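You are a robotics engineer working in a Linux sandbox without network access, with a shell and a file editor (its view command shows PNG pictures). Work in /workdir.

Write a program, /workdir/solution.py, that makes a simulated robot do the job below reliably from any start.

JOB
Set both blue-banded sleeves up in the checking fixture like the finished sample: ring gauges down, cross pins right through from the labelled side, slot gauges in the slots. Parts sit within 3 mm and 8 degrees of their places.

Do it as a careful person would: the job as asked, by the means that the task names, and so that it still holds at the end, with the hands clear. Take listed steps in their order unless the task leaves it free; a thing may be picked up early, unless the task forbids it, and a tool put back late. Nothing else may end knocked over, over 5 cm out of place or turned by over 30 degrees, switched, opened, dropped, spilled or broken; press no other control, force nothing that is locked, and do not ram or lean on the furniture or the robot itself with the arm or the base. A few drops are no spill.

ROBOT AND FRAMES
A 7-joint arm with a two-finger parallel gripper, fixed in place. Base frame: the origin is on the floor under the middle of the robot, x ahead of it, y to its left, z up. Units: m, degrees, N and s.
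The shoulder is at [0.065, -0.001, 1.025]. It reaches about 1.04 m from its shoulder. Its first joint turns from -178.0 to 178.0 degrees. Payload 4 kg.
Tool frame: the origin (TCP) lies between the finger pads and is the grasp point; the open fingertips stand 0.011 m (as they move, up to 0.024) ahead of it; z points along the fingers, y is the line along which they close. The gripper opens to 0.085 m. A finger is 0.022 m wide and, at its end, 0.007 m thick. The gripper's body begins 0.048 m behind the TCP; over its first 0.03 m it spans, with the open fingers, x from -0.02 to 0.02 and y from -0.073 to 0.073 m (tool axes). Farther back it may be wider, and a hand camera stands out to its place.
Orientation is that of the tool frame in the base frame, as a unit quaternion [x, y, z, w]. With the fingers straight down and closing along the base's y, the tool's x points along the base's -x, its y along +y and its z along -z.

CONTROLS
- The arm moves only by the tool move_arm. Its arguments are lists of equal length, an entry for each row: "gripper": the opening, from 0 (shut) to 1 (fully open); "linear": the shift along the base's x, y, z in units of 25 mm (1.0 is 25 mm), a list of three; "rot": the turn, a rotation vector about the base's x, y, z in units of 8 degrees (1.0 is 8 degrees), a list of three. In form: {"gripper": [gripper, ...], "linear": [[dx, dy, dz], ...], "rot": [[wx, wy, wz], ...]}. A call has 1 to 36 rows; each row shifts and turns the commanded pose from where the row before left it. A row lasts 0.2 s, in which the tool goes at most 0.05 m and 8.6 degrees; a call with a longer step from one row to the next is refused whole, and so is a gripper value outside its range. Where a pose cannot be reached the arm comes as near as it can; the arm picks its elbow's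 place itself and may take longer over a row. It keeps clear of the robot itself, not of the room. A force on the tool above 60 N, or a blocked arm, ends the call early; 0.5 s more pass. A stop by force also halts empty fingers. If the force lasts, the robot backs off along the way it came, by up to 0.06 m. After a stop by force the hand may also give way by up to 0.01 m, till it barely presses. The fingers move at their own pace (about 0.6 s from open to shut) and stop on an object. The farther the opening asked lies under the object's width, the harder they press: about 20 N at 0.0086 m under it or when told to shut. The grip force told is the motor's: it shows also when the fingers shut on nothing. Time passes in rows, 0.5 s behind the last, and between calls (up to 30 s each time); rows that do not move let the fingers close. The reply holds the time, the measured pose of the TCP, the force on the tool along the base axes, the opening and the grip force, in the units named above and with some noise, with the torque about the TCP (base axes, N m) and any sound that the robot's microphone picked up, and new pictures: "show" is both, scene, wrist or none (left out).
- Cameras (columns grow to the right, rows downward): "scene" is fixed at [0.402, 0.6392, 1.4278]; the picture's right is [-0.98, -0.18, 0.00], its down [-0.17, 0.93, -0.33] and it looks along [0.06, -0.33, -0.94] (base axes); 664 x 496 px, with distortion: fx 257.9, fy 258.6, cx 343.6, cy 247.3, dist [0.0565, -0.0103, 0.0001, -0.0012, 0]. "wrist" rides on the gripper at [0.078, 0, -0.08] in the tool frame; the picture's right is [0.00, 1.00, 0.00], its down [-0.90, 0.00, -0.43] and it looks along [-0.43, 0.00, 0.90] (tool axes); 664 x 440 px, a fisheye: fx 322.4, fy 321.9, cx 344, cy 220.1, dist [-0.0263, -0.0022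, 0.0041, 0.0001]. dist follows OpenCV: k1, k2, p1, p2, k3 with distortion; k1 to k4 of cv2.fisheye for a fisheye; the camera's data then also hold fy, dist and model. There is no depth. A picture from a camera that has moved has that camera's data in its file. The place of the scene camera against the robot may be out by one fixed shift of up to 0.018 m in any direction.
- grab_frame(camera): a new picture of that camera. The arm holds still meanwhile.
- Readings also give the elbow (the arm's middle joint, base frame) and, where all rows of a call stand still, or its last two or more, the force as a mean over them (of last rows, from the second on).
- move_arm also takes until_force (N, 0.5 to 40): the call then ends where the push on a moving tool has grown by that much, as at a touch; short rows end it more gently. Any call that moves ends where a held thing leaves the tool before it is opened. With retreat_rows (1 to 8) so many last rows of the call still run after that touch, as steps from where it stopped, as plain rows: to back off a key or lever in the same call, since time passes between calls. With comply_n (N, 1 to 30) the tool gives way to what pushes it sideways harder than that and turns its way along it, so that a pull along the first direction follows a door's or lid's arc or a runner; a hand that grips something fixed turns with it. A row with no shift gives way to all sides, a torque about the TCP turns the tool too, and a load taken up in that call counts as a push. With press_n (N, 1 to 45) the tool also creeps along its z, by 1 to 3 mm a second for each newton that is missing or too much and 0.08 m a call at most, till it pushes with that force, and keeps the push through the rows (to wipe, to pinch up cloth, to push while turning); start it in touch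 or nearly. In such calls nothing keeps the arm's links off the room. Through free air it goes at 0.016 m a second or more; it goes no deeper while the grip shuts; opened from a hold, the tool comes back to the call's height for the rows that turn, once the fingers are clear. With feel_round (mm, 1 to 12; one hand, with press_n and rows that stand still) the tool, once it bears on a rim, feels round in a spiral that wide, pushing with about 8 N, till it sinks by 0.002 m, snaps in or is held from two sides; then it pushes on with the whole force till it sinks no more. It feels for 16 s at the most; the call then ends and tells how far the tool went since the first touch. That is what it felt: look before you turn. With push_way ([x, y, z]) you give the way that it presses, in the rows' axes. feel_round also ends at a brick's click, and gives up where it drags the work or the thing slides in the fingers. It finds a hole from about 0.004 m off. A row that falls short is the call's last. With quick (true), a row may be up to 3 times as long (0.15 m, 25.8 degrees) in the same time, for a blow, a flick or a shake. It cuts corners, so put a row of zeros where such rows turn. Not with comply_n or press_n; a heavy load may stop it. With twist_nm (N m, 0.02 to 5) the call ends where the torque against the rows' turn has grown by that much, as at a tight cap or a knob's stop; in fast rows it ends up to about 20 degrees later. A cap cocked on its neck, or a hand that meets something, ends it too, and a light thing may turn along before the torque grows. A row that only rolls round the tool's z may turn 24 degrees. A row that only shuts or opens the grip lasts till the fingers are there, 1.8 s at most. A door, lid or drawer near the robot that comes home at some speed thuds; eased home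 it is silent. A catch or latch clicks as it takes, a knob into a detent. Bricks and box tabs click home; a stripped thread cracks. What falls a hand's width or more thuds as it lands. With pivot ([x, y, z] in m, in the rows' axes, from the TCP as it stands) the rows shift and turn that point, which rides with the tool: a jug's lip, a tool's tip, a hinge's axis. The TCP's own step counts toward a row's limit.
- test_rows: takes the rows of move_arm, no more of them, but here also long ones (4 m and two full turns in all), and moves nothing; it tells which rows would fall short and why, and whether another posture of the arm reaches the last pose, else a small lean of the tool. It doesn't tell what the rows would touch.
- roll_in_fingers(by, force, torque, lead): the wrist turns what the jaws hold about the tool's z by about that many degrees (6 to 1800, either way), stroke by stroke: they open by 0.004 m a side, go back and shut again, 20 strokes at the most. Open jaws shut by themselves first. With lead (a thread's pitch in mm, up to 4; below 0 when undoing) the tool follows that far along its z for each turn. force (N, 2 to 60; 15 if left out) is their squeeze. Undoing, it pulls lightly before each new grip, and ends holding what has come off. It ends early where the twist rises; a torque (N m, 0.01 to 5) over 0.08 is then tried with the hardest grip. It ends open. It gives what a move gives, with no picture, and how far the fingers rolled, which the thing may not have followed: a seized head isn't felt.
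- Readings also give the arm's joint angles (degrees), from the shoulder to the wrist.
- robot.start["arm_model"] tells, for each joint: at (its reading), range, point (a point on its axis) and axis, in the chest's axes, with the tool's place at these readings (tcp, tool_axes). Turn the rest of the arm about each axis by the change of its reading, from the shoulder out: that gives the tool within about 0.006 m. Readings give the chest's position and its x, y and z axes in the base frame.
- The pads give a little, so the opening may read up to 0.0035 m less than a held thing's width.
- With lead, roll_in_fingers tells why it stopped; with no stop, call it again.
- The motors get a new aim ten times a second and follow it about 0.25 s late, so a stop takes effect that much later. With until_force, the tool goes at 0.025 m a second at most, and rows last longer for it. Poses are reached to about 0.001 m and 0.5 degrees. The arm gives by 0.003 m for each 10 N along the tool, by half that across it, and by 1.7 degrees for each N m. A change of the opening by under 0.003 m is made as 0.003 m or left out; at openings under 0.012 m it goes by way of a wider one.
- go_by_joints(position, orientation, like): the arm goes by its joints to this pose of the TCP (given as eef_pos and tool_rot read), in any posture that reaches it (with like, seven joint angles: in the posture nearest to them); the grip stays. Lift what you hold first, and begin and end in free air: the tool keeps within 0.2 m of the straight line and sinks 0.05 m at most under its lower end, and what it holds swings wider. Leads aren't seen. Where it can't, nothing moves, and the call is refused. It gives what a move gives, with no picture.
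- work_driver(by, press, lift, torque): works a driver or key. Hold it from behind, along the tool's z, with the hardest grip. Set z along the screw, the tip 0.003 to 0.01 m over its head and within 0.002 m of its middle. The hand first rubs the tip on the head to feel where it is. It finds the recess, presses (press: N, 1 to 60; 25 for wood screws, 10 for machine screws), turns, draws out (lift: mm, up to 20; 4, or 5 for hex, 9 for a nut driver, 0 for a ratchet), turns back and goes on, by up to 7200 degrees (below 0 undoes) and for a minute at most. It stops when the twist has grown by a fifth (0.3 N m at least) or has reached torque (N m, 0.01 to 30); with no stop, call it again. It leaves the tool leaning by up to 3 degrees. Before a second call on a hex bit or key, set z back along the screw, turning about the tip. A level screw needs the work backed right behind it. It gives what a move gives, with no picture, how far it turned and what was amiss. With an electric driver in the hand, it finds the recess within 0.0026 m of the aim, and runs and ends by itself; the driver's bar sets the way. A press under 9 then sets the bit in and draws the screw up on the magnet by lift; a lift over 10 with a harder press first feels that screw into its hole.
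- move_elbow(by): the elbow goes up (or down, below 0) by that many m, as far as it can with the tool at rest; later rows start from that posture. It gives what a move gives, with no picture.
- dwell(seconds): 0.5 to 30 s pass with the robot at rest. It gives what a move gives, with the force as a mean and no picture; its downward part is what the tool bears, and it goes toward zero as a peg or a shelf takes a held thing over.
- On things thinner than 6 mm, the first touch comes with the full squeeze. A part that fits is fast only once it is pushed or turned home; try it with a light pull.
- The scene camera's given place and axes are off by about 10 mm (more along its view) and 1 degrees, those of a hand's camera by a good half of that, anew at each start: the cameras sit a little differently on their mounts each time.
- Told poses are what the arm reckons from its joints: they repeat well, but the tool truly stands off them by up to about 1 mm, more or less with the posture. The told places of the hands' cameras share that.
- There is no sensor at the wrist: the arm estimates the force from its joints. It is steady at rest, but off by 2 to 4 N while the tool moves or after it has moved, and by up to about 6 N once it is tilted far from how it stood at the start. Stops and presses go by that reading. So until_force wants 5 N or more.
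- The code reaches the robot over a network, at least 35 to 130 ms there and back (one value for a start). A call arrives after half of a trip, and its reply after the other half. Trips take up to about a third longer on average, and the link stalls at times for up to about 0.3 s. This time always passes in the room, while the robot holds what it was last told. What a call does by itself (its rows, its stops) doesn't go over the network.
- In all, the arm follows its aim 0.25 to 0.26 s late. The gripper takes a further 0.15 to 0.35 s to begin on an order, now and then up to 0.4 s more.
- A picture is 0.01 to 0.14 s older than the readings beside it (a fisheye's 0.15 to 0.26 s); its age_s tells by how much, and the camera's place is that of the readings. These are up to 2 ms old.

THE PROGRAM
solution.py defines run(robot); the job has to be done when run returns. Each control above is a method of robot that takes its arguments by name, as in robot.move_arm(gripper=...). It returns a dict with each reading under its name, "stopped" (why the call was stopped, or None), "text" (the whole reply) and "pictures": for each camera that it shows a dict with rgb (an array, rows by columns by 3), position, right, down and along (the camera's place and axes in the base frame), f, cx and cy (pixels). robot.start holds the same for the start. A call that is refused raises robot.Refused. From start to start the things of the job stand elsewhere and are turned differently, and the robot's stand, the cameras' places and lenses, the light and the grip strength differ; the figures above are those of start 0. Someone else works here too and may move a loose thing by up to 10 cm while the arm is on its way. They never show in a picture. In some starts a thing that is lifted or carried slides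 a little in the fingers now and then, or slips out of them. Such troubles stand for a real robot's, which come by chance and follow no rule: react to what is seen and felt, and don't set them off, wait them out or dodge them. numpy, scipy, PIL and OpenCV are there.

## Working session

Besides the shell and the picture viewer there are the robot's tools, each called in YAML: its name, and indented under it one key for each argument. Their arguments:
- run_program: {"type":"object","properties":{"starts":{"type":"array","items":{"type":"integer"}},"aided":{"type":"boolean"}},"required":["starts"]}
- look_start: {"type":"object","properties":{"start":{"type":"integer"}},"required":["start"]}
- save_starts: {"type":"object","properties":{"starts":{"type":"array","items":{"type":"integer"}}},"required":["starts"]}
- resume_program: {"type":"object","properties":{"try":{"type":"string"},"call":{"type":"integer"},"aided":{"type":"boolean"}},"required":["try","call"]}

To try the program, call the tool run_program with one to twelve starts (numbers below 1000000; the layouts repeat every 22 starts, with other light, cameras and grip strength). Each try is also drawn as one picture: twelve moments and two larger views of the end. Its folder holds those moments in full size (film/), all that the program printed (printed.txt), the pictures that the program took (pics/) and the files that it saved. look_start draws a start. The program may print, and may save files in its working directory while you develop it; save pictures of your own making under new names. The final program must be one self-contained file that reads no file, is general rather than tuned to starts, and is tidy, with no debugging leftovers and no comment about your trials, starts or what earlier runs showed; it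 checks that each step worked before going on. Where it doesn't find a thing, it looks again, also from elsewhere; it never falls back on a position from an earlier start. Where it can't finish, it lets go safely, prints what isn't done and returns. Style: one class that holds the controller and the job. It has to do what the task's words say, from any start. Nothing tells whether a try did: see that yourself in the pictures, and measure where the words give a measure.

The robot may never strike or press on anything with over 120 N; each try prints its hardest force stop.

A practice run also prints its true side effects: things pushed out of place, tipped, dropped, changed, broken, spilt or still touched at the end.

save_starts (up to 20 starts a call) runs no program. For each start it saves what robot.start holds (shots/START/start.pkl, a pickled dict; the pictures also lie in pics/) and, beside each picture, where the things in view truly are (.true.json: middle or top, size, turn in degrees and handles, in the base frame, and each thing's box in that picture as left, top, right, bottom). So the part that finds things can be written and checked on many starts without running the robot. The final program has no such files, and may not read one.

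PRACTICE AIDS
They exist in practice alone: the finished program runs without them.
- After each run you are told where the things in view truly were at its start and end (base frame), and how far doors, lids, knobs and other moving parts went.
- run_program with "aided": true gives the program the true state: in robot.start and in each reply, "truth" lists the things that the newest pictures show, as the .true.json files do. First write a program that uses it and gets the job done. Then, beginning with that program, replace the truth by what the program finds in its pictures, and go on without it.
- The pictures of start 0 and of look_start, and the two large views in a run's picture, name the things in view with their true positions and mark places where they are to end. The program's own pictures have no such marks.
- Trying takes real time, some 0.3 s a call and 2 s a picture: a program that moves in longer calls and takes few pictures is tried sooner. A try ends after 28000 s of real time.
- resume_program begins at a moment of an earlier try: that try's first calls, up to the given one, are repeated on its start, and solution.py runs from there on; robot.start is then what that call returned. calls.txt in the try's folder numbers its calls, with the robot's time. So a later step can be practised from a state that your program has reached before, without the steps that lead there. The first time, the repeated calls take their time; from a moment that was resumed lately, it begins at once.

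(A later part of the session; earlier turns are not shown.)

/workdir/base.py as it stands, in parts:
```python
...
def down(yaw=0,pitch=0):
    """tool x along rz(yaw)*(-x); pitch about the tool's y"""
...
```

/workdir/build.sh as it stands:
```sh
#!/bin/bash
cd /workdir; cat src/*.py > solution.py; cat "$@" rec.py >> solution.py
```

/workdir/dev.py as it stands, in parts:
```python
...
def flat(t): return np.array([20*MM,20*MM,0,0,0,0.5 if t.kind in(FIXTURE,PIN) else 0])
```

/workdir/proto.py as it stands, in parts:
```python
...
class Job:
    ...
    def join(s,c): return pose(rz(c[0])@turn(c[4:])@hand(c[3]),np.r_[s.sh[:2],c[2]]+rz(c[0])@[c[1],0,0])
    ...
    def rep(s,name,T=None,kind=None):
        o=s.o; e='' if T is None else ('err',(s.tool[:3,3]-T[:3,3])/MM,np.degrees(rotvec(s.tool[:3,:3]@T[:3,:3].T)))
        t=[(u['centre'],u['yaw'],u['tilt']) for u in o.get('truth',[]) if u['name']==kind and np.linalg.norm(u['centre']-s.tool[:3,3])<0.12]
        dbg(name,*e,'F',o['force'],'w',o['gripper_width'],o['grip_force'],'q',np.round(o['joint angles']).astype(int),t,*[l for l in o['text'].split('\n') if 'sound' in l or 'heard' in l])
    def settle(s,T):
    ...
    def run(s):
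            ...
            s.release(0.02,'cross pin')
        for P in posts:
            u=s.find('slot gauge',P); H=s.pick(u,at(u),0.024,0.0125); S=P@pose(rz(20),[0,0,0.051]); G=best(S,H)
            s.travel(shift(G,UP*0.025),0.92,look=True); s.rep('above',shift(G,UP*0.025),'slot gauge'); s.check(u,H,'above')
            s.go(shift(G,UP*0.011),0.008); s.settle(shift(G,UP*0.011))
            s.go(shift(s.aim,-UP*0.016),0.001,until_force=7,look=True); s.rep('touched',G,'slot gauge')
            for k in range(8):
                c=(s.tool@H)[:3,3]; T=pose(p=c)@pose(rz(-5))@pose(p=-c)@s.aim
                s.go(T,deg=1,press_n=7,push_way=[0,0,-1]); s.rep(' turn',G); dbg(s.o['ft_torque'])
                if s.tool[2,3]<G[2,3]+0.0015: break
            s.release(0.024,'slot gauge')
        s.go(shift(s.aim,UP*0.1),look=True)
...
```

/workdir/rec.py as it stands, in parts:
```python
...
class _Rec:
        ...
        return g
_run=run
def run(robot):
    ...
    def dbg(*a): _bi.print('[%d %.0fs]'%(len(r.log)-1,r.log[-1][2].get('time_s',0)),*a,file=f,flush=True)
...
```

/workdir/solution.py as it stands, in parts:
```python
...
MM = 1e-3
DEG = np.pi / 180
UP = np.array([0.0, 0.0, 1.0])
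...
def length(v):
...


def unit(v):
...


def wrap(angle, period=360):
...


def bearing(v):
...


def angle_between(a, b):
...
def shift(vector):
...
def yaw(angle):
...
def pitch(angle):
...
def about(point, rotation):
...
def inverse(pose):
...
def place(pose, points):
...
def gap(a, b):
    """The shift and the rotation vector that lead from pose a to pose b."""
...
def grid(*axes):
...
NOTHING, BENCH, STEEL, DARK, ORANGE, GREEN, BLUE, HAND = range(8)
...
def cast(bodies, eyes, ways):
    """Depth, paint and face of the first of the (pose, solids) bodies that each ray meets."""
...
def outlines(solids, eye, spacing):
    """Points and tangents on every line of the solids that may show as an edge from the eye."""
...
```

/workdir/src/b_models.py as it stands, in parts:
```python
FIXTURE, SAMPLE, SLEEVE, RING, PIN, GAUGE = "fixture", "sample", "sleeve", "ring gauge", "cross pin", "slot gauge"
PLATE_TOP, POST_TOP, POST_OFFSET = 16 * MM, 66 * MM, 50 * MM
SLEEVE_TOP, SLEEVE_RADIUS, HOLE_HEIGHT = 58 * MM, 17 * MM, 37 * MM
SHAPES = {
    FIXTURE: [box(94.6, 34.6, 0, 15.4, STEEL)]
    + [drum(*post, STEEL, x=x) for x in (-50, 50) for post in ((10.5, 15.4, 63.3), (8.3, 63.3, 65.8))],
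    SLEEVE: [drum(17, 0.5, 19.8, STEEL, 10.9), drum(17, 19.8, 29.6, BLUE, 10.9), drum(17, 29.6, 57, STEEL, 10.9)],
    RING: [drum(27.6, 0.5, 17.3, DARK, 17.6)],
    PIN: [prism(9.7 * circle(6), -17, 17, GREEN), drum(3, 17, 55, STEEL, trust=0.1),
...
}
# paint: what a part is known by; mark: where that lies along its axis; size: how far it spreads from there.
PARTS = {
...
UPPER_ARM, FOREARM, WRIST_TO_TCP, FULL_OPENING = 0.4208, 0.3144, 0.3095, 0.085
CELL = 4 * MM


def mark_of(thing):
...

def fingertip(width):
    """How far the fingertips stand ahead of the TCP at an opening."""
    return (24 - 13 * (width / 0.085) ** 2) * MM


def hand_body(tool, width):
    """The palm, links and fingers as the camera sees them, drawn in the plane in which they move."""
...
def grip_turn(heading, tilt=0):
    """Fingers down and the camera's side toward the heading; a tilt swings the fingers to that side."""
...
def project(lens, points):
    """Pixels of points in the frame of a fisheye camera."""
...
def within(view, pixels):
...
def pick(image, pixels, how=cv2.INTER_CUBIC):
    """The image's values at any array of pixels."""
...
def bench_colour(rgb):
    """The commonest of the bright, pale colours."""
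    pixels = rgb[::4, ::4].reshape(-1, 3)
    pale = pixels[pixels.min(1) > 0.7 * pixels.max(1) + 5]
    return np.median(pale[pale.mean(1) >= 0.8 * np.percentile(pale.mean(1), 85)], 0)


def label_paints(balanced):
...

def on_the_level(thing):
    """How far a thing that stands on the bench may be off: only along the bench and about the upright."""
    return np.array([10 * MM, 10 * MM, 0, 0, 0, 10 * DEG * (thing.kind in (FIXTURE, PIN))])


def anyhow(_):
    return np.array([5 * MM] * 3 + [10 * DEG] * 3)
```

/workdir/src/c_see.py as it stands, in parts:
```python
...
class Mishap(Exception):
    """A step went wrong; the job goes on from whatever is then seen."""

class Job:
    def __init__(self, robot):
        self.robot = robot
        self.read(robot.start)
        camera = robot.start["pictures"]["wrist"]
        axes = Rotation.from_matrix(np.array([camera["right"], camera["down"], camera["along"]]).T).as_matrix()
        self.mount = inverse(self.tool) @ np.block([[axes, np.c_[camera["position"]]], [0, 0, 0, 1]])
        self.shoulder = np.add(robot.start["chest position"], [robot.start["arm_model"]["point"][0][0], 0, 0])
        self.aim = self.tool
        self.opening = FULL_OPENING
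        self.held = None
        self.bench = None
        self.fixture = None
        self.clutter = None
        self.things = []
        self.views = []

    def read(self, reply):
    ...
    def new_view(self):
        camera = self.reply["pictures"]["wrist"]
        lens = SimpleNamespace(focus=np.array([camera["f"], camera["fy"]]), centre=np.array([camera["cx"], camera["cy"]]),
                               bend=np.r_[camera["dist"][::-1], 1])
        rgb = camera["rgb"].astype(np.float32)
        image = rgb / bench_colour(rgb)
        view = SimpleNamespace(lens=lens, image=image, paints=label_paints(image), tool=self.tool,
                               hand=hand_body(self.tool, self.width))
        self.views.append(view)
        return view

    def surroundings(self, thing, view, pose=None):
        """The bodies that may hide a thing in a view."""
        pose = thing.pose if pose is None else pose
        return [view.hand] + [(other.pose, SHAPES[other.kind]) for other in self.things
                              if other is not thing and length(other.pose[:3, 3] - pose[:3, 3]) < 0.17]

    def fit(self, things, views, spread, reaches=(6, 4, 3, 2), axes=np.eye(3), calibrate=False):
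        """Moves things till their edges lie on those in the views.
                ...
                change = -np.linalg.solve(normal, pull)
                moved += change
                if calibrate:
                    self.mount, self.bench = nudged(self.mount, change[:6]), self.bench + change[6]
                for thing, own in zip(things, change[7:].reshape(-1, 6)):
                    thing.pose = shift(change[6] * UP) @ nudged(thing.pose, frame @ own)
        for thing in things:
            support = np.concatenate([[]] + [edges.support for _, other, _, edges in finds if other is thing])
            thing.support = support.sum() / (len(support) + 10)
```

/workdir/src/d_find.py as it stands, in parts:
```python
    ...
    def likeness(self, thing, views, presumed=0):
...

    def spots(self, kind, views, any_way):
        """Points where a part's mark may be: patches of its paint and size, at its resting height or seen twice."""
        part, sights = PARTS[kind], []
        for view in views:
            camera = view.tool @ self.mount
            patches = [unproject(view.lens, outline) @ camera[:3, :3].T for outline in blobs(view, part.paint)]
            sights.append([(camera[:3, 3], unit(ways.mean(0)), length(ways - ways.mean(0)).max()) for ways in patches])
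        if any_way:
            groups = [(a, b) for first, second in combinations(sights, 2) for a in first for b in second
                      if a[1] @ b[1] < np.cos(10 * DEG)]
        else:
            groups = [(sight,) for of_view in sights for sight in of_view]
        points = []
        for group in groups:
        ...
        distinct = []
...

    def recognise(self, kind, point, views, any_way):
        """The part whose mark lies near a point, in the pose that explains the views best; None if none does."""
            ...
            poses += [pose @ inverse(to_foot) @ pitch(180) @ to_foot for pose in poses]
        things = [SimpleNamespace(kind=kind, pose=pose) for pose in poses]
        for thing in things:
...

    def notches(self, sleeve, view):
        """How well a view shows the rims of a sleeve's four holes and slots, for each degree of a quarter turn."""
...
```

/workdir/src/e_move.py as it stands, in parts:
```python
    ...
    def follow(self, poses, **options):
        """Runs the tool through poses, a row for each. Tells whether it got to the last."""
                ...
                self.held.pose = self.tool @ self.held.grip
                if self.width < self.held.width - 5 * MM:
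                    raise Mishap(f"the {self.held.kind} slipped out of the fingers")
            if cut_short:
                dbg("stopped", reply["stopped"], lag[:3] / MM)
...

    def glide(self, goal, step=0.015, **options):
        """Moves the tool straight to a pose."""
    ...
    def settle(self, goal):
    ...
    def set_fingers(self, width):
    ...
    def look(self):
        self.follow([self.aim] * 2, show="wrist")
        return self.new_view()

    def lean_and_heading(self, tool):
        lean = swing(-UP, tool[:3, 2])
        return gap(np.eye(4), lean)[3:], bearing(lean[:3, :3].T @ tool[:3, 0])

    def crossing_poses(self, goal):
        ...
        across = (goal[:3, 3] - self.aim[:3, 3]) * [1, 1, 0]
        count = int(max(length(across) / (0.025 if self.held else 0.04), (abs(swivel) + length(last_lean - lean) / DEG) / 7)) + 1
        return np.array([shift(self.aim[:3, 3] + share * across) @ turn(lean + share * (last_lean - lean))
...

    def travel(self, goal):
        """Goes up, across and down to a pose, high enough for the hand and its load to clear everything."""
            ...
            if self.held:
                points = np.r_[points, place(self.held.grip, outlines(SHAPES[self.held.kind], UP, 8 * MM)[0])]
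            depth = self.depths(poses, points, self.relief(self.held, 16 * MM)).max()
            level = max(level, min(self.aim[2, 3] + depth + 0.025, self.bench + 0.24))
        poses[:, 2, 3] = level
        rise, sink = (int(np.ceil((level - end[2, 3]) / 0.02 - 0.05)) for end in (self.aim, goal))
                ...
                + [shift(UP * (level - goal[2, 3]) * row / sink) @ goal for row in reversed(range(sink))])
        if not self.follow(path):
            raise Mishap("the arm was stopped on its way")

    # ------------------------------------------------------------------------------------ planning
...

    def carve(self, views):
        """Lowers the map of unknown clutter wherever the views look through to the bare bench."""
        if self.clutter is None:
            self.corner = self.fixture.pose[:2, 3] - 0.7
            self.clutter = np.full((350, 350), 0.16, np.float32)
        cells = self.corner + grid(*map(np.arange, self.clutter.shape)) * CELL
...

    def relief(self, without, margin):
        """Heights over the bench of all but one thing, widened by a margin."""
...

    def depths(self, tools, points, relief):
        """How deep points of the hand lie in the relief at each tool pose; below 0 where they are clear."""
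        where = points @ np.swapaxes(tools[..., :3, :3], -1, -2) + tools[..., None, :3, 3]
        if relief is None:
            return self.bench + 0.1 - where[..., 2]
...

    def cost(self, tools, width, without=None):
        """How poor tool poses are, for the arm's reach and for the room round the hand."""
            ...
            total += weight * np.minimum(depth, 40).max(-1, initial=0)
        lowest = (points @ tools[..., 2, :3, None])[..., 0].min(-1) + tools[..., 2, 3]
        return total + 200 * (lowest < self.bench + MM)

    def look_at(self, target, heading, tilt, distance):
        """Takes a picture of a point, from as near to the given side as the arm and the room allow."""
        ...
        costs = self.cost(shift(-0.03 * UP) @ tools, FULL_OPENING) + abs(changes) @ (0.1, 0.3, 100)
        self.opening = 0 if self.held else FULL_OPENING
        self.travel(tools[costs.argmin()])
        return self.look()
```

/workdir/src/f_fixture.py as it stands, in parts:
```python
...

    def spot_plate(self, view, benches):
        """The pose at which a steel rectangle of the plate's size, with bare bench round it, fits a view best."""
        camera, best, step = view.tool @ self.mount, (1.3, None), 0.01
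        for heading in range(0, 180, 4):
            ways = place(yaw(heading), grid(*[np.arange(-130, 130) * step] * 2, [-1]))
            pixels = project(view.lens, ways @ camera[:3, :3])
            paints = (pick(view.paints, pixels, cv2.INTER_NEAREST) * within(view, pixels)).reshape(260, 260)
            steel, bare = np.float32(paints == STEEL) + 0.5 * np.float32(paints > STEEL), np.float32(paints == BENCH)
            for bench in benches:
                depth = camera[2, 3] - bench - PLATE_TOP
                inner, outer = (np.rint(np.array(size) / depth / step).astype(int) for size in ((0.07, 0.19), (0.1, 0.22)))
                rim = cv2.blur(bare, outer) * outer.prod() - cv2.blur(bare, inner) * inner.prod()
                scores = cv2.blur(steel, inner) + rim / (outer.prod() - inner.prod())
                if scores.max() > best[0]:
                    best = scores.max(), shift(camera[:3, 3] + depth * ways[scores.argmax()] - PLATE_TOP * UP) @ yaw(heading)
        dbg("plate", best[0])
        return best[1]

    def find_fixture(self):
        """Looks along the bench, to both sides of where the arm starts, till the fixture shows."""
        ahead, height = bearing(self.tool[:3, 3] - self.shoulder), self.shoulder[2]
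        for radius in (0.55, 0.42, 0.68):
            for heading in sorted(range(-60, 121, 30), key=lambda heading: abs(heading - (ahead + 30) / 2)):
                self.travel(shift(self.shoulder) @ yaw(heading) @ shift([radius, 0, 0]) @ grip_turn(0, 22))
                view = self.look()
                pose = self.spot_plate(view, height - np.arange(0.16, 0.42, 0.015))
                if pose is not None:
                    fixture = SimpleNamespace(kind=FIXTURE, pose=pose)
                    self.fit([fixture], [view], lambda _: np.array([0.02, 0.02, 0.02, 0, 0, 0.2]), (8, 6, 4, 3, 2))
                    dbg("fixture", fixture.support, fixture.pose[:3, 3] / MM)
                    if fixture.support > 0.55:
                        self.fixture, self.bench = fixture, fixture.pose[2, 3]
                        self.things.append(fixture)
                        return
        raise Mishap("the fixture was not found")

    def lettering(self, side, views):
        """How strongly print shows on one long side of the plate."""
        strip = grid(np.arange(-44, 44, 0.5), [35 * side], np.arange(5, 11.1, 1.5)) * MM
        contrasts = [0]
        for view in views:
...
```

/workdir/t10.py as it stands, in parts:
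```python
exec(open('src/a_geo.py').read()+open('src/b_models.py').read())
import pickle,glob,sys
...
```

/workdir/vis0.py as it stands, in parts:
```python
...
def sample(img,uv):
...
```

```bash
cd /workdir; python3 - <<'E'
s=open('src/b_models.py').read()
a=s.index('# paint: what a part'); b=s.index('def fingertip')
s=s[:a]+'''SKINS = {kind: outlines(solids, np.ones(3), 3 * MM)[0] for kind, solids in SHAPES.items()}
PIN_REST = 8.6 * MM
UPPER_ARM, FOREARM, WRIST_TO_TCP, FULL_OPENING = 0.4208, 0.3144, 0.3095, 0.085
CELL = 4 * MM


def lying(heading):
    """The turn of a part that lies with its axis along a heading."""
    return yaw(heading) @ pitch(90) @ yaw(90)


def hold(height, width, bite, tilts, floor=-1000, final=True):
    """A place to grip a part, in mm: the fingertips reach the bite past its axis, but stay above the floor.

    Tilts are those of the hand against the axis. A hold that is not final only serves to turn the part over.
    """
    return SimpleNamespace(height=height * MM, width=width * MM, bite=bite * MM, tilts=tilts, floor=floor * MM, final=final)


FROM_ABOVE, FROM_BELOW, ACROSS = np.arange(-70, 71, 5), np.arange(120, 241, 10), np.arange(60, 121, 5)
# paint: what a part is known by; mark: where that lies along its axis; size: how far it spreads from there;
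# seat: its pose at the foot of a post; turns: how many turns about its axis will do there;
# stroke: the way along its axis from the first touch to the seat; force: the push that ends that way.
PARTS = {
    SLEEVE: SimpleNamespace(paint=BLUE, mark=25 * MM, size=18 * MM, seat=np.eye(4), turns=4, stroke=-50 * MM, force=9,
                            holds=[hold(42, 34, 16, FROM_ABOVE), hold(14, 34, 14, FROM_BELOW, final=False)]),
    RING: SimpleNamespace(paint=DARK, mark=9 * MM, size=29 * MM, seat=np.eye(4), turns=24, stroke=-58 * MM, force=9,
                          holds=[hold(9, 56, 7, FROM_ABOVE, floor=2)]),
    PIN: SimpleNamespace(paint=GREEN, mark=0, size=20 * MM, seat=shift([0, -35.7 * MM, 37 * MM]) @ lying(90), turns=6,
                         stroke=43 * MM, force=6, holds=[hold(0, 20, 7, ACROSS)]),
    GAUGE: SimpleNamespace(paint=ORANGE, mark=21 * MM, size=16 * MM, seat=shift(51 * MM * UP), turns=24, stroke=-7 * MM,
                           force=7, holds=[hold(21, 24, 8.5, FROM_ABOVE, floor=12.5), hold(9, 34, 8, FROM_BELOW, final=False)]),
    SAMPLE: SimpleNamespace(paint=ORANGE, mark=88 * MM, size=16 * MM),
}
ORDER, STATIONS = (SLEEVE, RING, PIN, GAUGE), {"left": -50 * MM, "right": 50 * MM}


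def mark_of(thing):
    return place(thing.pose, PARTS[thing.kind].mark * UP)


def underside(thing):
    return place(thing.pose, SKINS[thing.kind])[:, 2].min()


'''+s[b:]
s=s.replace('''PLATE_TOP, POST_TOP, POST_OFFSET = 16 * MM, 66 * MM, 50 * MM
SLEEVE_TOP, SLEEVE_RADIUS, HOLE_HEIGHT = 58 * MM, 17 * MM, 37 * MM
''','''PLATE_TOP = 16 * MM
''')
s=s.replace('''    pale = pixels[pixels.min(1) > 0.7 * pixels.max(1) + 5]
    return np.median(pale[pale.mean(1) >= 0.8 * np.percentile(pale.mean(1), 85)], 0)''','''    pale = np.r_[pixels[pixels.min(1) > 0.7 * pixels.max(1) + 5], [[128] * 3]].astype(np.float32)
    return np.median(pale[pale.mean(1) >= 0.8 * np.percentile(pale.mean(1), 85)], 0)''')
a=s.index('def on_the_level')
s=s[:a]+'''def on_the_level(thing):
    """How far a thing that rests on the bench may be off: only along the bench and about the upright."""
    round_from_above = thing.kind != FIXTURE and abs(thing.pose[2, 2]) > 0.98
    return np.array([10 * MM, 10 * MM, 0, 0, 0, 0 if round_from_above else 10 * DEG])


def by(shifts, turns):
    """A spread for a fit, given in mm and degrees."""
    return lambda _: np.r_[np.ones(3) * shifts * MM, np.ones(3) * turns * DEG]
'''
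open('src/b_models.py','w').write(s)

s=open('src/c_see.py').read()
s=s.replace('''        self.clutter = None
        self.things = []
        self.views = []
''','''        self.area = None
        self.clutter = None
        self.last_seen = None
        self.things = []
        self.shunned = []
''')
s=s.replace('''        view = SimpleNamespace(lens=lens, image=image, paints=label_paints(image), tool=self.tool,
                               hand=hand_body(self.tool, self.width))
        self.views.append(view)
        return view
''','''        return SimpleNamespace(lens=lens, image=image, paints=label_paints(image), tool=self.tool,
                               hand=hand_body(self.tool, self.width))
''')
s=s.replace('''    def surroundings(self, thing, view, pose=None):
        """The bodies that may hide a thing in a view."""
        pose = thing.pose if pose is None else pose
''','''    def surroundings(self, thing, view):
        """The bodies that may hide a thing in a view."""
''').replace("length(other.pose[:3, 3] - pose[:3, 3])","length(other.pose[:3, 3] - thing.pose[:3, 3])")
s=s.replace("            thing.support = support.sum() / (len(support) + 10)","            thing.in_sight, thing.support = len(support), support.sum() / (len(support) + 10)")
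open('src/c_see.py','w').write(s)

s=open('src/d_find.py').read()
s=s.replace('''    def spots(''','''    def best_fit(self, part, poses, views, spread, reaches=(6, 4, 3, 2), axes=np.eye(3), presumed=0):
        """Fits a part from each of some poses, and keeps the result that explains the views best."""
        results = []
        for part.pose in poses:
            self.fit([part], views, spread, reaches, axes)
            results.append((part.pose, part.support, self.likeness(part, views, presumed)))
        part.pose, part.support, part.likeness = max(results, key=lambda result: result[1] + result[2])

    def spots(''')
a=s.index("        things = [SimpleNamespace(kind=kind, pose=pose) for pose in poses]"); b=s.index("    def notches")
s=s[:a]+'''        if not poses:
            return None
        part = SimpleNamespace(kind=kind, pose=None)
        self.best_fit(part, poses, views, by(5, 10) if any_way else on_the_level)
        part.score = part.support + part.likeness - 0.1 * any_way
        return part

'''+s[b:]
open('src/d_find.py','w').write(s)

s=open('src/e_move.py').read()
s=s.replace('''                if self.width < self.held.width - 5 * MM:
                    raise Mishap(f"the {self.held.kind} slipped out of the fingers")
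''','''                if self.width < self.held.width - 6 * MM:
                    part, self.held = self.held, None
                    raise self.lose(part, "slipped out of the fingers")
''')
s=s.replace('''        self.follow([self.aim] * 2, show="wrist")
        return self.new_view()
''','''        self.follow([self.aim] * 2, show="wrist")
        view = self.new_view()
        if self.clutter is not None and not self.held:
            self.carve(view)
        return view
''')
s=s.replace("(0.025 if self.held else 0.04)","(0.025 if self.held else 0.035)")
s=s.replace('''place(self.held.grip, outlines(SHAPES[self.held.kind], UP, 8 * MM)[0])]
            depth = self.depths(poses, points, self.relief(self.held, 16 * MM)).max()
            level = max(level, min(self.aim[2, 3] + depth + 0.025, self.bench + 0.24))
''','''place(self.held.grip, SKINS[self.held.kind])]
            depth = self.depths(poses, points, np.maximum(self.relief(self.held, 16 * MM), 0.05)).max()
            level = max(level, min(self.aim[2, 3] + depth + 0.02, self.bench + 0.24))
''')
s=s.replace('''        if not self.follow(path):
            raise''','''        if not self.follow(path):
            self.shunned.append(goal)
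            raise''')
a=s.index("    def carve("); b=s.index("    def relief(")
s=s[:a]+'''    def carve(self, view):
        """Lowers the map of unknown clutter wherever a view looks through to the bare bench."""
        pale = cv2.erode(np.isin(view.paints, (BENCH, STEEL)).astype(np.uint8), np.ones((5, 5)))
        _, patches, stats, _ = cv2.connectedComponentsWithStats(pale)
        bare = (stats[patches, cv2.CC_STAT_AREA] > 0.06 * pale.size) * pale
        camera = view.tool @ self.mount
        cells = self.corner + grid(*map(np.arange, self.clutter.shape)) * CELL
        near = np.flatnonzero(length(cells - camera[:2, 3]) < 1.7 * (camera[2, 3] - self.bench))
        for height in (0, 0.01, 0.02, 0.035, 0.05, 0.07, 0.09, 0.12):
            near = near[self.clutter.flat[near] > height]
            pixels = project(view.lens, place(inverse(camera), np.c_[cells[near], np.full(len(near), self.bench + height)]))
            self.clutter.flat[near[within(view, pixels) & (pick(bare, pixels, cv2.INTER_NEAREST) > 0)]] = height

'''+s[b:]
s=s.replace('''        if self.clutter is None:
            return None
        known,''','''        if self.clutter is None:
            return np.full((1, 1), 0.1)
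        known,''')
s=s.replace('''    def depths(self, tools, points, relief):''','''    def heights(self, relief, points):
        cells = np.clip(np.rint((points[..., :2] - self.corner) / CELL).astype(int), 0, len(relief) - 1)
        return relief[cells[..., 0], cells[..., 1]]

    def depths(self, tools, points, relief):''')
a=s.index("        if relief is None:"); b=s.index("    def cost(")
s=s[:a]+'''        return self.bench + self.heights(relief, where) - where[..., 2]

'''+s[b:]
s=s.replace('''        lowest = (points''','''        for failed in self.shunned:
            total += 10 * np.exp(-(abs(tools - failed) @ [1, 1, 1, 5]).sum(-1))
        lowest = (points''')
s=s.replace("self.opening = 0 if self.held else FULL_OPENING","self.opening = FULL_OPENING")
open('src/e_move.py','w').write(s)
s=open('src/c_see.py').read()
s=s.replace("        self.clutter = None\n","        self.corner = np.zeros(2)\n        self.clutter = None\n")
open('src/c_see.py','w').write(s)

s=open('src/f_fixture.py').read()
a=s.index("    def spot_plate"); 
s=s[:a]+'''    def spot_plate(self, view, benches):
        """The fixture, where a steel rectangle of its size with bare bench round it shows in a view; else None."""
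        camera, best, step = view.tool @ self.mount, (1.2, None), 0.01
        for heading in range(0, 180, 4):
            ways = place(yaw(heading), grid(*[np.arange(-130, 130) * step] * 2, [-1]))
            pixels = project(view.lens, ways @ camera[:3, :3])
            paints = (pick(view.paints, pixels, cv2.INTER_NEAREST) * within(view, pixels)).reshape(260, 260)
            steel, bare = np.float32(paints == STEEL) + 0.5 * np.float32(paints > STEEL), np.float32(paints == BENCH)
            for bench in benches:
                depth = camera[2, 3] - bench - PLATE_TOP
                inner, outer = (np.rint(np.array(size) / depth / step).astype(int) for size in ((0.07, 0.19), (0.1, 0.22)))
                rim = cv2.blur(bare, outer) * outer.prod() - cv2.blur(bare, inner) * inner.prod()
                scores = cv2.blur(steel, inner) + rim / (outer.prod() - inner.prod())
                if scores.max() > best[0]:
                    best = scores.max(), shift(camera[:3, 3] + depth * ways[scores.argmax()] - PLATE_TOP * UP) @ yaw(heading)
        dbg("plate", best[0])
        if best[1] is None:
            return None
        plate = SimpleNamespace(kind=FIXTURE, pose=best[1])
        self.fit([plate], [view], by((20, 20, 20 * (len(benches) > 1)), (0, 0, 12)), (8, 6, 4, 3, 2))
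        dbg("fixture", plate.support, plate.pose[:3, 3] / MM)
        return plate if plate.support > 0.5 else None

    def find_fixture(self):
        """Looks along the bench, to both sides of where the arm starts, till the fixture shows."""
        ahead = bearing(self.tool[:3, 3] - self.shoulder)
        for radius in (0.55, 0.42, 0.68):
            for heading in sorted(range(-60, 121, 30), key=lambda heading: abs(heading - (ahead + 30) / 2)):
                self.travel(shift(self.shoulder) @ yaw(heading) @ shift([radius, 0, 0]) @ grip_turn(0, 22))
                view = self.look()
                plate = self.spot_plate(view, self.shoulder[2] - np.arange(0.16, 0.42, 0.015))
                if plate:
                    return plate, view
        raise Mishap("the fixture was not found")

    def lettering(self, side, views):
        """How strongly print shows on one long side of the plate."""
        strip = grid(np.arange(-44, 44, 0.5), [35 * side], np.arange(5, 11.1, 1.5)) * MM
        contrasts = [0]
        for view in views:
            camera = view.tool @ self.mount
            sights = place(self.fixture.pose, strip) - camera[:3, 3]
            pixels = project(view.lens, sights @ camera[:3, :3])
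            facing = -side * unit(sights.mean(0)) @ self.fixture.pose[:3, 1]
            hidden = cast([view.hand], camera[:3, 3], unit(sights))[0] < length(sights)
            if facing > 0.25 and within(view, pixels).all() and not hidden.any():
                grey = pick(view.image, pixels).mean(1).reshape(-1, 5)
                contrasts.append((grey - cv2.blur(grey, (1, 21))).std() / grey.mean())
        return max(contrasts)

    def get_bearings(self):
        """Finds the fixture, its labelled side and the parts, and calibrates the camera on them."""
        self.things, self.bench, self.clutter = [], None, None
        fixture, view = self.find_fixture()
        if fixture.pose[:3, 1] @ (fixture.pose[:3, 3] - self.shoulder) < 0:
            fixture.pose = fixture.pose @ yaw(180)
        self.fixture, self.things, self.bench, views = fixture, [fixture], fixture.pose[2, 3], [view]
        for y, heading, tilt in ((-0.07, 0, 45), (0, 80, 10), (0.04, 0, -10), (0, -80, 10), (0, -40, 45)):
            views.append(self.look_at(place(fixture.pose, [0, y, 0.03]), bearing(fixture.pose[:3, 1]) + heading, tilt, 0.22))
            self.fit([fixture], views, on_the_level, (14, 10, 7, 5, 3), calibrate=True)
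            dbg("cal", self.mount[:3, 3] / MM, self.bench / MM, fixture.support)
        area = fixture.pose
        front, back = (self.lettering(side, views) for side in (-1, 1))
        dbg("label", front, back)
        if back > max(2 * front, 0.035):
            fixture.pose = fixture.pose @ yaw(180)
        self.corner, self.clutter = area[:2, 3] - 0.7, np.full((350, 350), 0.16, np.float32)
        for view in views:
            self.carve(view)
        views += self.sweep(area, np.linspace(-0.3, 0.3, 5))
        for kind in (SAMPLE, *ORDER):
            self.search(kind, views[-5:], [False])
        self.fit([thing for thing in self.things if thing.kind != SAMPLE], views, on_the_level, (4, 3, 2), calibrate=True)
        dbg("cal", self.mount[:3, 3] / MM, self.bench / MM, fixture.support)
        self.area = area

    def track_fixture(self, views):
        """Measures where the fixture, which stands loose, is now; what is on it goes along."""
        fixture, before = self.fixture, self.fixture.pose
        riders = [part for part in self.things if part is not fixture and part is not self.held and self.on_fixture(part)]
        self.fit([fixture], views, by((2, 2, 0), (0, 0, 2)), (10, 6, 4, 3, 2))
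        dbg("track", fixture.in_sight, fixture.support, gap(before, fixture.pose)[[0, 1, 5]] / [MM, MM, DEG])
        moved = fixture.in_sight > 40 and fixture.support < 0.4
        if moved or fixture.in_sight <= 40:
            fixture.pose = before
        if moved:
            fixture.pose = self.find_fixture_again(riders)
        for part in riders:
            part.pose = fixture.pose @ inverse(before) @ part.pose
        return not moved

    def find_fixture_again(self, riders):
        before, things = self.fixture.pose, self.things
        for x, y in ((0, -0.03), (0.08, 0.04), (-0.08, 0.04), (0, -0.1)):
            view = self.look_at(place(before, [x, y, 0]), bearing(before[:3, 3] - self.shoulder), 25, 0.36)
            self.things = []
            plate = self.spot_plate(view, [self.bench])
            self.things = things
            if plate:
                return plate.pose @ yaw(0 if plate.pose[:3, 1] @ before[:3, 1] > 0 else 180)
        raise Mishap("the fixture is no longer in sight")
'''
open('src/f_fixture.py','w').write(s)
s=open('src/e_move.py').read()
s=s.replace('''        self.opening = FULL_OPENING
        self.travel(tools''','''        self.opening = 0 if self.held else FULL_OPENING
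        self.travel(tools''')
open('src/e_move.py','w').write(s)
E
cat > src/g_parts.py <<'E'

    # ----------------------------------------------------------------------------------- the parts

    def all_of(self, kind):
        return [thing for thing in self.things if thing.kind == kind]

    def on_fixture(self, part):
        above = underside(part) > self.bench + 8 * MM
        return above and (abs(place(inverse(self.fixture.pose), mark_of(part))[:2]) < (0.11, 0.06)).all()

    def claimed(self, kind, point):
        """Whether a point belongs to a part that is known already, or to the finished sample."""
        return (any(length(point - mark_of(other)) < PARTS[kind].size for other in self.all_of(kind))
                or any(length((point - sample.pose[:3, 3])[:2]) < 0.045 for sample in self.all_of(SAMPLE)))

    def search(self, kind, views, ways):
        """Adds the parts of a kind that the views show: as they stand on the bench, or lying any way."""
        finds = [self.recognise(kind, point, views, any_way) for any_way in ways
                 for point in self.spots(kind, views, any_way) if not self.claimed(kind, point)]
        for part in sorted(filter(None, finds), key=lambda part: -part.score):
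            rests = abs(underside(part) - self.bench) < 5 * MM or self.on_fixture(part)
            wanted = len(self.all_of(kind)) < (1 if kind == SAMPLE else 2) and not self.claimed(kind, mark_of(part))
            dbg("find", kind, part.pose[:3, 3] / MM, part.pose[:3, 2], np.array([part.support, part.likeness]), rests, wanted)
            if rests and wanted and part.support > 0.45 and part.score > 0.85:
                if kind == RING and part.pose[2, 2] < 0:
                    part.pose = part.pose @ about(PARTS[RING].mark * UP, pitch(180))
                self.things.append(part)

    def sweep(self, frame, offsets):
        """Pictures from a row of places along a frame's x."""
        return [self.look_at(place(frame, [x, -0.05, 0]), bearing(frame[:3, 1]), 38, 0.32) for x in offsets]

    def hunt(self, kind):
        """Looks for one more part of a kind: round the place where one was lost, then over the whole bench."""
        sweeps = [(self.area @ shift([0, y, 0]) @ yaw(angle), np.linspace(-half, half, count))
                  for y, angle, half, count in ((0.16, 0, 0.33, 6), (-0.04, 0, 0.45, 7), (0.06, 20, 0.33, 6), (0.33, 0, 0.3, 5))]
        if self.last_seen is not None:
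            there = shift((self.last_seen - self.area[:3, 3]) * [1, 1, 0]) @ self.area
            sweeps = [(there @ shift([0, y, 0]), (-0.09, 0, 0.09)) for y in (0, 0.12)] + sweeps
        self.last_seen, known = None, len(self.all_of(kind))
        for frame, offsets in sweeps:
            views = self.sweep(frame, offsets)
            self.search(SAMPLE, views, [False] * (not self.all_of(SAMPLE)))
            self.search(kind, views, [False, True])
            if len(self.all_of(kind)) > known:
                return
        raise Hopeless(f"a {kind} was not found")

    def lose(self, part, why):
        """Forgets a part's pose, and gives the mishap to raise."""
        self.things = [other for other in self.things if other is not part]
        self.last_seen = mark_of(part)
        return Mishap(f"a {part.kind} {why}")

    def seat(self, kind, station):
        return self.fixture.pose @ shift([STATIONS[station], 0, PLATE_TOP]) @ PARTS[kind].seat

    def way_in(self, kind, station):
        return self.seat(kind, station)[:3, 2] * np.sign(PARTS[kind].stroke)

    def shortfall(self, part, station):
        """How far a part still has to go along its way in; infinite unless it is on that way."""
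        own, stroke = inverse(self.seat(part.kind, station)) @ part.pose, PARTS[part.kind].stroke
        short = -own[2, 3] * np.sign(stroke)
        entered = -4 * MM < short < abs(stroke) - 1.5 * MM
        return short if entered and length(own[:2, 3]) < 3.5 * MM and angle_between(own[:3, 2], UP) < 8 else np.inf

    def engaged(self, part):
        return any(np.isfinite(self.shortfall(part, station)) for station in STATIONS)

    def seated(self, part, station):
        askew = abs(wrap(bearing(part.pose[:3, 0]) - bearing(self.fixture.pose[:3, 0]), 90)) * (part.kind == SLEEVE)
        return self.shortfall(part, station) < 2 * MM and askew < 5.5

    def undone(self):
        return [(kind, station) for kind in ORDER for station in STATIONS
                if not any(self.seated(part, station) for part in self.all_of(kind))]

    def next_part(self, kind, station):
        """The part that is half way onto a station, else the nearest loose one."""
        def free():
            return [part for part in self.all_of(kind) if np.isfinite(self.shortfall(part, station)) or not self.engaged(part)]

        if not free() or self.last_seen is not None and len(self.all_of(kind)) < 2:
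            self.hunt(kind)
        return min(free(), key=lambda part: length(part.pose[:3, 3] - self.seat(kind, station)[:3, 3]), default=None)

    def inspect(self, part, views):
        """Measures a part on the fixture afresh."""
        self.best_fit(part, [part.pose], views, by((0.7, 0.7, 3), (1, 1, 0)), axes=part.pose[:3, :3], presumed=1)
        if part.kind == SLEEVE:
            part.pose = part.pose @ yaw(sum(self.notches(part, view) for view in views).argmax())
        dbg("inspect", part.kind, np.array([part.support, part.likeness]), [(s, gap(np.eye(4), inverse(self.seat(part.kind, s)) @ part.pose) / ([MM] * 3 + [DEG] * 3)) for s in STATIONS if np.isfinite(self.shortfall(part, s))])
        if part.support < 0.25 or part.likeness < 0.15:
            raise self.lose(part, "is not where it was put")
E
cat > src/h_job.py <<'E'

    # ------------------------------------------------------------------------------------ handling

    def grips(self, part, hold):
        """The poses of the tool, in a part's frame, that take it by a hold, and how poor each is."""
        angles = grid(bearing(-part.pose[2, :3]) + np.arange(0, 360, 15), hold.tilts)
        grips = np.array([shift(hold.height * UP) @ grip_turn(*pair) for pair in angles])
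        grips = grips[(part.pose @ grips)[:, 2, 2] < -0.4]
        corners = grid((-11 * MM, 11 * MM), np.array([-1, 1]) * (hold.width / 2 + 8 * MM), [0], [1])
        bites = hold.bite
        for rows, floor in (((part.pose @ grips)[:, 2], underside(part) + 1.5 * MM), (grips[:, 2], hold.floor)):
            bites = np.minimum(bites, ((rows @ corners.T).min(1) - floor) / np.maximum(-rows[:, 2], 0.01))
        poor = 3 * (1 - bites / hold.bite) + 200 * (bites < 0) + 20 * abs((part.pose @ grips)[:, 2, 1])
        grips[:, :3, 3] += grips[:, :3, 2] * (bites - fingertip(hold.width))[:, None]
        return grips, poor

    def goals(self, part, station, grips):
        """For each grip the tool's pose that seats a part best, and its cost."""
        turns = PARTS[part.kind].turns
        seats = np.array([self.seat(part.kind, station) @ yaw(360 * turn / turns) for turn in range(turns)])
        tools = seats @ grips[:, None]
        costs = self.cost(tools, part.width + 0.016, part)
        if part.kind == GAUGE:
            # The hand has to be able to go on by a quarter turn, to find the slots.
            costs = np.max([np.roll(costs, -more, 1) for more in range(turns // 4 + 2)], 0)
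        if part is self.held:
            costs += 0.5 * np.tanh(abs(tools - self.tool)[..., :3, :3].sum((-1, -2)))
        return tools[np.arange(len(grips)), costs.argmin(1)], costs.min(1)

    def plan_grip(self, part, station):
        """The hold and grip that suit both the part's place and its seat, or else serve to turn it over."""
        plans = []
        for hold in PARTS[part.kind].holds:
            grips, costs = self.grips(part, hold)
            if len(grips):
                costs += self.cost(part.pose @ grips, hold.width + 0.022, part)
                grips, costs = grips[costs.argsort()[:120]], np.sort(costs)[:120]
                part.width = hold.width
                regrip = FEASIBLE + 20 * grips[:, 2, 2] + 20
                costs += np.minimum(self.goals(part, station, grips)[1], regrip) if hold.final else regrip
                plans.append((costs.min(), hold, grips[costs.argmin()]))
        cost, hold, grip = min(plans, key=lambda plan: plan[0], default=(np.inf, None, None))
        if cost > 190:
            raise self.lose(part, "lies out of the hand's reach")
        dbg("plan", part.kind, round(cost, 1), "lean", angle_between((part.pose @ grip)[:3, 2], -UP).round(), "heading", self.lean_and_heading(part.pose @ grip)[1].round())
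        return hold, grip

    def grasp(self, part, station):
        """Goes over a part, makes sure that it is still there, and takes it."""
        for _ in range(3):
            hold, grip = self.plan_grip(part, station)
            before, self.opening = part.pose, hold.width + 0.022
            self.travel(shift(0.07 * UP) @ part.pose @ grip)
            view = self.look()
            self.best_fit(part, [before], [view], on_the_level, (10, 6, 4, 3, 2), presumed=0.5)
            change = gap(before, part.pose)
            dbg("hover", part.kind, np.array([part.support, part.likeness]), change / ([MM] * 3 + [DEG] * 3))
            if part.support < 0.4 or part.likeness < 0.25:
                raise self.lose(part, "is no longer where it was")
            if length(change[:3]) < 4 * MM and length(change[3:]) < 6 * DEG:
                break
        goal = part.pose @ grip
        self.glide(shift((self.aim[2, 3] - goal[2, 3]) * UP) @ goal)
        if self.glide(shift(6 * MM * UP) @ goal, 0.005, until_force=10):
            self.glide(goal, 0.002, until_force=10)
        if length(goal[:3, 3] - self.tool[:3, 3]) > 2 * MM:
            self.shunned.append(goal)
            raise self.lose(part, "could not be reached with the fingers")
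        self.set_fingers(0)
        dbg("shut", self.width, self.reply["grip_force"], (self.tool[:3, 3] - goal[:3, 3]) / MM)
        if not -4.5 * MM < self.width - hold.width < 2.5 * MM:
            self.set_fingers(hold.width + 0.022)
            self.shunned.append(goal)
            raise self.lose(part, "was not gripped properly")
        centred = place(inverse(self.tool) @ part.pose, hold.height * UP)[1]
        part.grip = part.first_grip = shift([0, -centred, 0]) @ inverse(self.tool) @ part.pose
        part.width, part.notches, self.held = self.width, 0, part
        return hold

    def check_grip(self, view, slack=1):
        """Measures how the part sits in the fingers now; mostly it stays, or slides straight down."""
        part, axes = self.held, yaw(bearing(self.tool[:3, 1]) - 90)[:3, :3]
        poses = [shift(-drop * MM * UP) @ self.tool @ part.first_grip for drop in range(-3, 16, 3)]
        self.best_fit(part, poses, [view], by((0.4 * slack, 1, 2), (0.3, slack, 0.3)), (5, 3, 2), axes, presumed=0.5)
        dbg("grip", part.kind, np.array([part.support, part.likeness]), gap(part.first_grip, inverse(self.tool) @ part.pose) / ([MM] * 3 + [DEG] * 3), self.width)
        if part.kind == SLEEVE:
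            part.notches = part.notches + self.notches(part, view)
            part.pose = part.pose @ yaw(part.notches.argmax())
        part.grip = inverse(self.tool) @ part.pose
        if part.support < 0.25:
            raise Mishap(f"a {part.kind} has shifted in the fingers")

    def let_go(self):
        """Opens the fingers and lifts them clear; gives a view from before and one from after the lift."""
        self.held = None
        self.set_fingers(self.width + 0.016)
        close = self.look()
        self.glide(shift(0.07 * UP) @ self.aim)
        return [close, self.look()]

    def put_down(self):
        """Sets the held part on a free patch of the bench, upright if the hand can lean so far."""
        part = self.held
        spots = place(self.area, grid(np.arange(-0.3, 0.31, 0.02), np.arange(-0.12, 0.13, 0.02), [0]))
        crowding = sum(self.heights(self.relief(part, margin), spots) > 0.005 for margin in (0.03, 0.05, 0.07, 0.09))
        spot = spots[(crowding + length(spots - self.tool[:3, 3]) + 5 * abs(length(spots - self.shoulder) - 0.6)).argmin()]
        upright = bearing(part.grip[[2, 0], 2] * [-1, 1])
        tools, costs = [], []
        for lie in (0, 90, -90)[part.kind == PIN:]:
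            for heading in range(0, 360, 15):
                rotation = grip_turn(heading, upright + lie)
                skin = place(rotation @ part.grip, SKINS[part.kind])
                tools.append(shift(spot - np.r_[skin.mean(0)[:2], skin[:, 2].min()]) @ rotation)
                costs.append(abs(lie) / 3)
        goal = tools[(self.cost(np.array(tools), part.width + 0.016, part) + costs).argmin()]
        self.travel(shift(0.025 * UP) @ goal)
        self.glide(shift(-3 * MM * UP) @ goal, 0.002, until_force=6)
        self.lose(part, "was put down")
        self.let_go()

    # ------------------------------------------------------------------------------------- the job

    def goal(self, station):
        tools, costs = self.goals(self.held, station, inverse(self.held.grip)[None])
        if costs[0] > FEASIBLE:
            raise Mishap(f"a {self.held.kind} has to be taken another way")
        return tools[0]

    def line_up(self, station, slack):
        """Brings the held part before its seat, and measures both from there."""
        kind = self.held.kind
        for height in (0.045 * (kind == PIN), 0, 0, 0):
            back = shift(height * UP - self.way_in(kind, station) * (abs(PARTS[kind].stroke) + 0.022))
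            before = self.goal(station)
            self.travel(back @ before)
            view = self.look()
            self.check_grip(view, slack)
            if self.track_fixture([view]) and not height:
                change = gap(before, self.goal(station))
                if length(change[:3]) < 10 * MM and length(change[3:]) < 10 * DEG:
                    return
        raise Mishap(f"a {kind} could not be lined up")

    def find_slots(self):
        """Turns the gauge on the sleeve under a light push till its blades drop in, then eases the twist."""
        level = self.tool[2, 3]
        for _ in range(25):
            self.follow([about(self.held.pose[:3, 3], yaw(4)) @ self.aim], press_n=7, push_way=[0, 0, -1])
            dbg("twist", (level - self.tool[2, 3]) / MM, self.reply["force"], self.reply["ft_torque"])
            if level - self.tool[2, 3] > 2.5 * MM:
                break
        self.glide(about(self.held.pose[:3, 3], yaw(-4)) @ self.aim)

    def push_home(self, station, aside):
        """Pushes the held part gently along its way in. Tells whether it got to its seat."""
        part, way = self.held, self.way_in(self.held.kind, station)
        goal = shift(self.seat(part.kind, station)[:3, :2] @ aside) @ self.goal(station)
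        start = min(abs(PARTS[part.kind].stroke) + 5 * MM, (goal - self.tool)[:3, 3] @ way)
        self.glide(shift(-way * start) @ goal, 0.008)
        self.settle(shift(-way * start) @ goal)
        # The fixture stands loose, so a pin is not pushed past its seat.
        end = 0 if part.kind == PIN else -3 * MM
        stops = np.r_[np.arange(start, start - 0.018, -0.002), np.arange(start - 0.018, end, -0.004)]
        self.follow([shift(-way * stop) @ goal for stop in [*stops[stops > end], end]], until_force=PARTS[part.kind].force)
        dbg("pushed", (self.tool[:3, 3] - goal[:3, 3]) @ self.seat(part.kind, station)[:3, :3] / MM, self.reply["force"])
        for turning in (part.kind == GAUGE, False):
            view = self.look()
            self.track_fixture([view])
            self.check_grip(view)
            dbg("short", self.shortfall(part, station) / MM)
            if self.seated(part, station) or not turning or not self.engaged(part):
                return self.seated(part, station)
            self.find_slots()

    def set_part(self, kind, station):
        part = self.next_part(kind, station)
        hold = self.grasp(part, station)
        if not hold.final:
            raise Mishap(f"a {kind} has to be turned over")
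        if kind == SLEEVE:
            self.check_grip(self.look())
        for attempt, aside in enumerate(MM * np.array([(0, 0), (0, 0), (0, 2), (0, -2), (2, 0), (-2, 0)])):
            if attempt or not self.engaged(part):
                self.line_up(station, slack=4 if attempt else 1)
            if self.push_home(station, aside):
                views = self.let_go()
                self.track_fixture(views)
                return self.inspect(part, views)
            way = self.way_in(kind, station)
            back = abs(PARTS[kind].stroke) + 0.022 - (self.seat(kind, station) - part.pose)[:3, 3] @ way
            self.glide(shift(-way * back) @ self.aim, 0.005, until_force=15)
        raise Mishap(f"a {kind} would not go in")

    def check_all(self):
        """Looks the finished work over from the labelled side."""
        views = [self.look_at(place(self.fixture.pose, [x, -0.03, 0.04]), bearing(self.fixture.pose[:3, 1]) - 400 * x, 55, 0.2)
                 for x in (-0.06, 0.06)]
        if self.track_fixture(views):
            for part in [part for kind in ORDER for part in self.all_of(kind)]:
                self.inspect(part, views)

    def free_hand(self):
        if self.held and self.engaged(self.held):
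            self.let_go()
        elif self.held:
            self.put_down()

    def step(self):
        """Does the next thing that the job needs. Tells whether it is finished."""
        self.free_hand()
        if self.area is None:
            self.get_bearings()
        if self.undone():
            self.set_part(*self.undone()[0])
            return False
        self.check_all()
        return not self.undone()

    def run(self):
        for _ in range(30):
            try:
                if self.step():
                    break
            except (Mishap, self.robot.Refused) as mishap:
                print(f"Trouble: {mishap}.")
                dbg("TROUBLE", mishap)
                if isinstance(mishap, Hopeless):
                    break
        self.withdraw()
        missing = [f"{station} {kind}" for kind, station in self.undone()]
        print(f"Not done: {', '.join(missing)}." if missing else "Both sleeves are set up.")

    def withdraw(self):
        """Lets go of anything still held and lifts the hand clear."""
        for _ in range(3):
            try:
                self.free_hand()
            except (Mishap, self.robot.Refused) as mishap:
                print(f"Trouble: {mishap}.")
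        if self.bench is not None:
            self.glide(shift(max(0, self.bench + 0.25 - self.aim[2, 3]) * UP) @ self.aim)


def run(robot):
    Job(robot).run()
E
python3 - <<'E'
s=open('/workdir/src/c_see.py').read()
s=s.replace('''class Job:
''','''class Hopeless(Mishap):
    """The job cannot go on."""


class Job:
''')
open('/workdir/src/c_see.py','w').write(s)
s=open('/workdir/src/b_models.py').read()
s=s.replace("CELL = 4 * MM\n","CELL = 4 * MM\nFEASIBLE = 40\n")
open('/workdir/src/b_models.py','w').write(s)
s=open('/workdir/rec.py').read()
s=s.replace("_run=run","np.set_printoptions(suppress=True,precision=2,linewidth=200,legacy='1.25')\n_run=run")
open('/workdir/rec.py','w').write(s)
E
./build.sh; python3 -c "import solution"; python3 -m pyflakes solution.py 2>/dev/null | head
```

```text
(no output)
```

run_program:
  starts: [1]

```text
start 1: the program ran to its end; ended at 503 s after 248 calls; force stops 0; side effects: none; picture: runs/010_start1/film.png
truly, at the start (base frame, m): ring gauge middle [0.615, 0.433, 0.744], turned 42.0 degrees; blue-banded sleeve middle [0.37, 0.485, 0.764], turned 156.0 degrees; cross pin middle [0.495, 0.28, 0.743], turned 173.0 degrees; slot gauge middle [0.464, 0.403, 0.75], turned -146.0 degrees; ring gauge middle [0.683, 0.22, 0.744], turned 120.0 degrees; blue-banded sleeve middle [0.762, 0.051, 0.764], turned 88.0 degrees; cross pin middle [0.562, 0.147, 0.743], turned -145.0 degrees; slot gauge middle [0.656, 0.121, 0.75], turned -101.0 degrees; checking fixture middle [0.587, 0.332, 0.768], turned -45.0 degrees
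truly, at the end (base frame, m): ring gauge middle [0.552, 0.368, 0.76], turned 42.0 degrees; blue-banded sleeve middle [0.552, 0.368, 0.78], turned 132.0 degrees; cross pin middle [0.541, 0.357, 0.788], turned -46.0 degrees; slot gauge middle [0.552, 0.368, 0.817], turned -139.0 degrees; ring gauge middle [0.622, 0.297, 0.76], turned 120.0 degrees; blue-banded sleeve middle [0.623, 0.297, 0.78], turned 133.0 degrees; cross pin middle [0.611, 0.287, 0.788], turned 126.0 degrees; slot gauge middle [0.623, 0.297, 0.817], turned -49.0 degrees; checking fixture middle [0.587, 0.332, 0.768], turned -45.0 degrees; bore plug middle [0.834, 0.318, 0.753], turned -135.0 degrees; bore plug middle [0.845, 0.279, 0.753], turned -135.0 degrees; pulse button middle [0.858, 0.422, 0.81], slid to -0.0 (shut 0.0, open 0.004)
truly, parts that move: pulse button slides from 0 (shut) to 4 (open) mm: -0 at the start, -0 to -0 on the way, -0 at the end; demagnetiser power switch turns from 0 (shut) to 60 (open) degrees: 0 at the start, 0 to 0 on the way, 0 at the end; vice jaw slides from 0 (shut) to 36 (open) mm: 0 at the start, 0 to 0 on the way, 0 at the end; vice crank turns from 0 (shut) to 3240 (open) degrees: 0 at the start, 0 to 0 on the way, 0 at the end; comparator head slides from 0 (shut) to 42 (open) mm: 0.3 at the start, 0.3 to 0.3 on the way, 0.3 at the end; comparator power button slides from 0 (shut) to 4 (open) mm: -0 at the start, -0 to -0 on the way, -0 at the end; comparator zero button slides from 0 (shut) to 4 (open) mm: -0 at the start, -0 to -0 on the way, -0 at the end; parts scale tare button slides from 0 (shut) to 2 (open) mm: -0 at the start, -0 to -0 on the way, -0 at the end
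Trouble: a cross pin slipped out of the fingers.
Trouble: a cross pin could not be reached with the fingers.
Trouble: a cross pin could not be reached with the fingers.
Both sleeves are set up.
```

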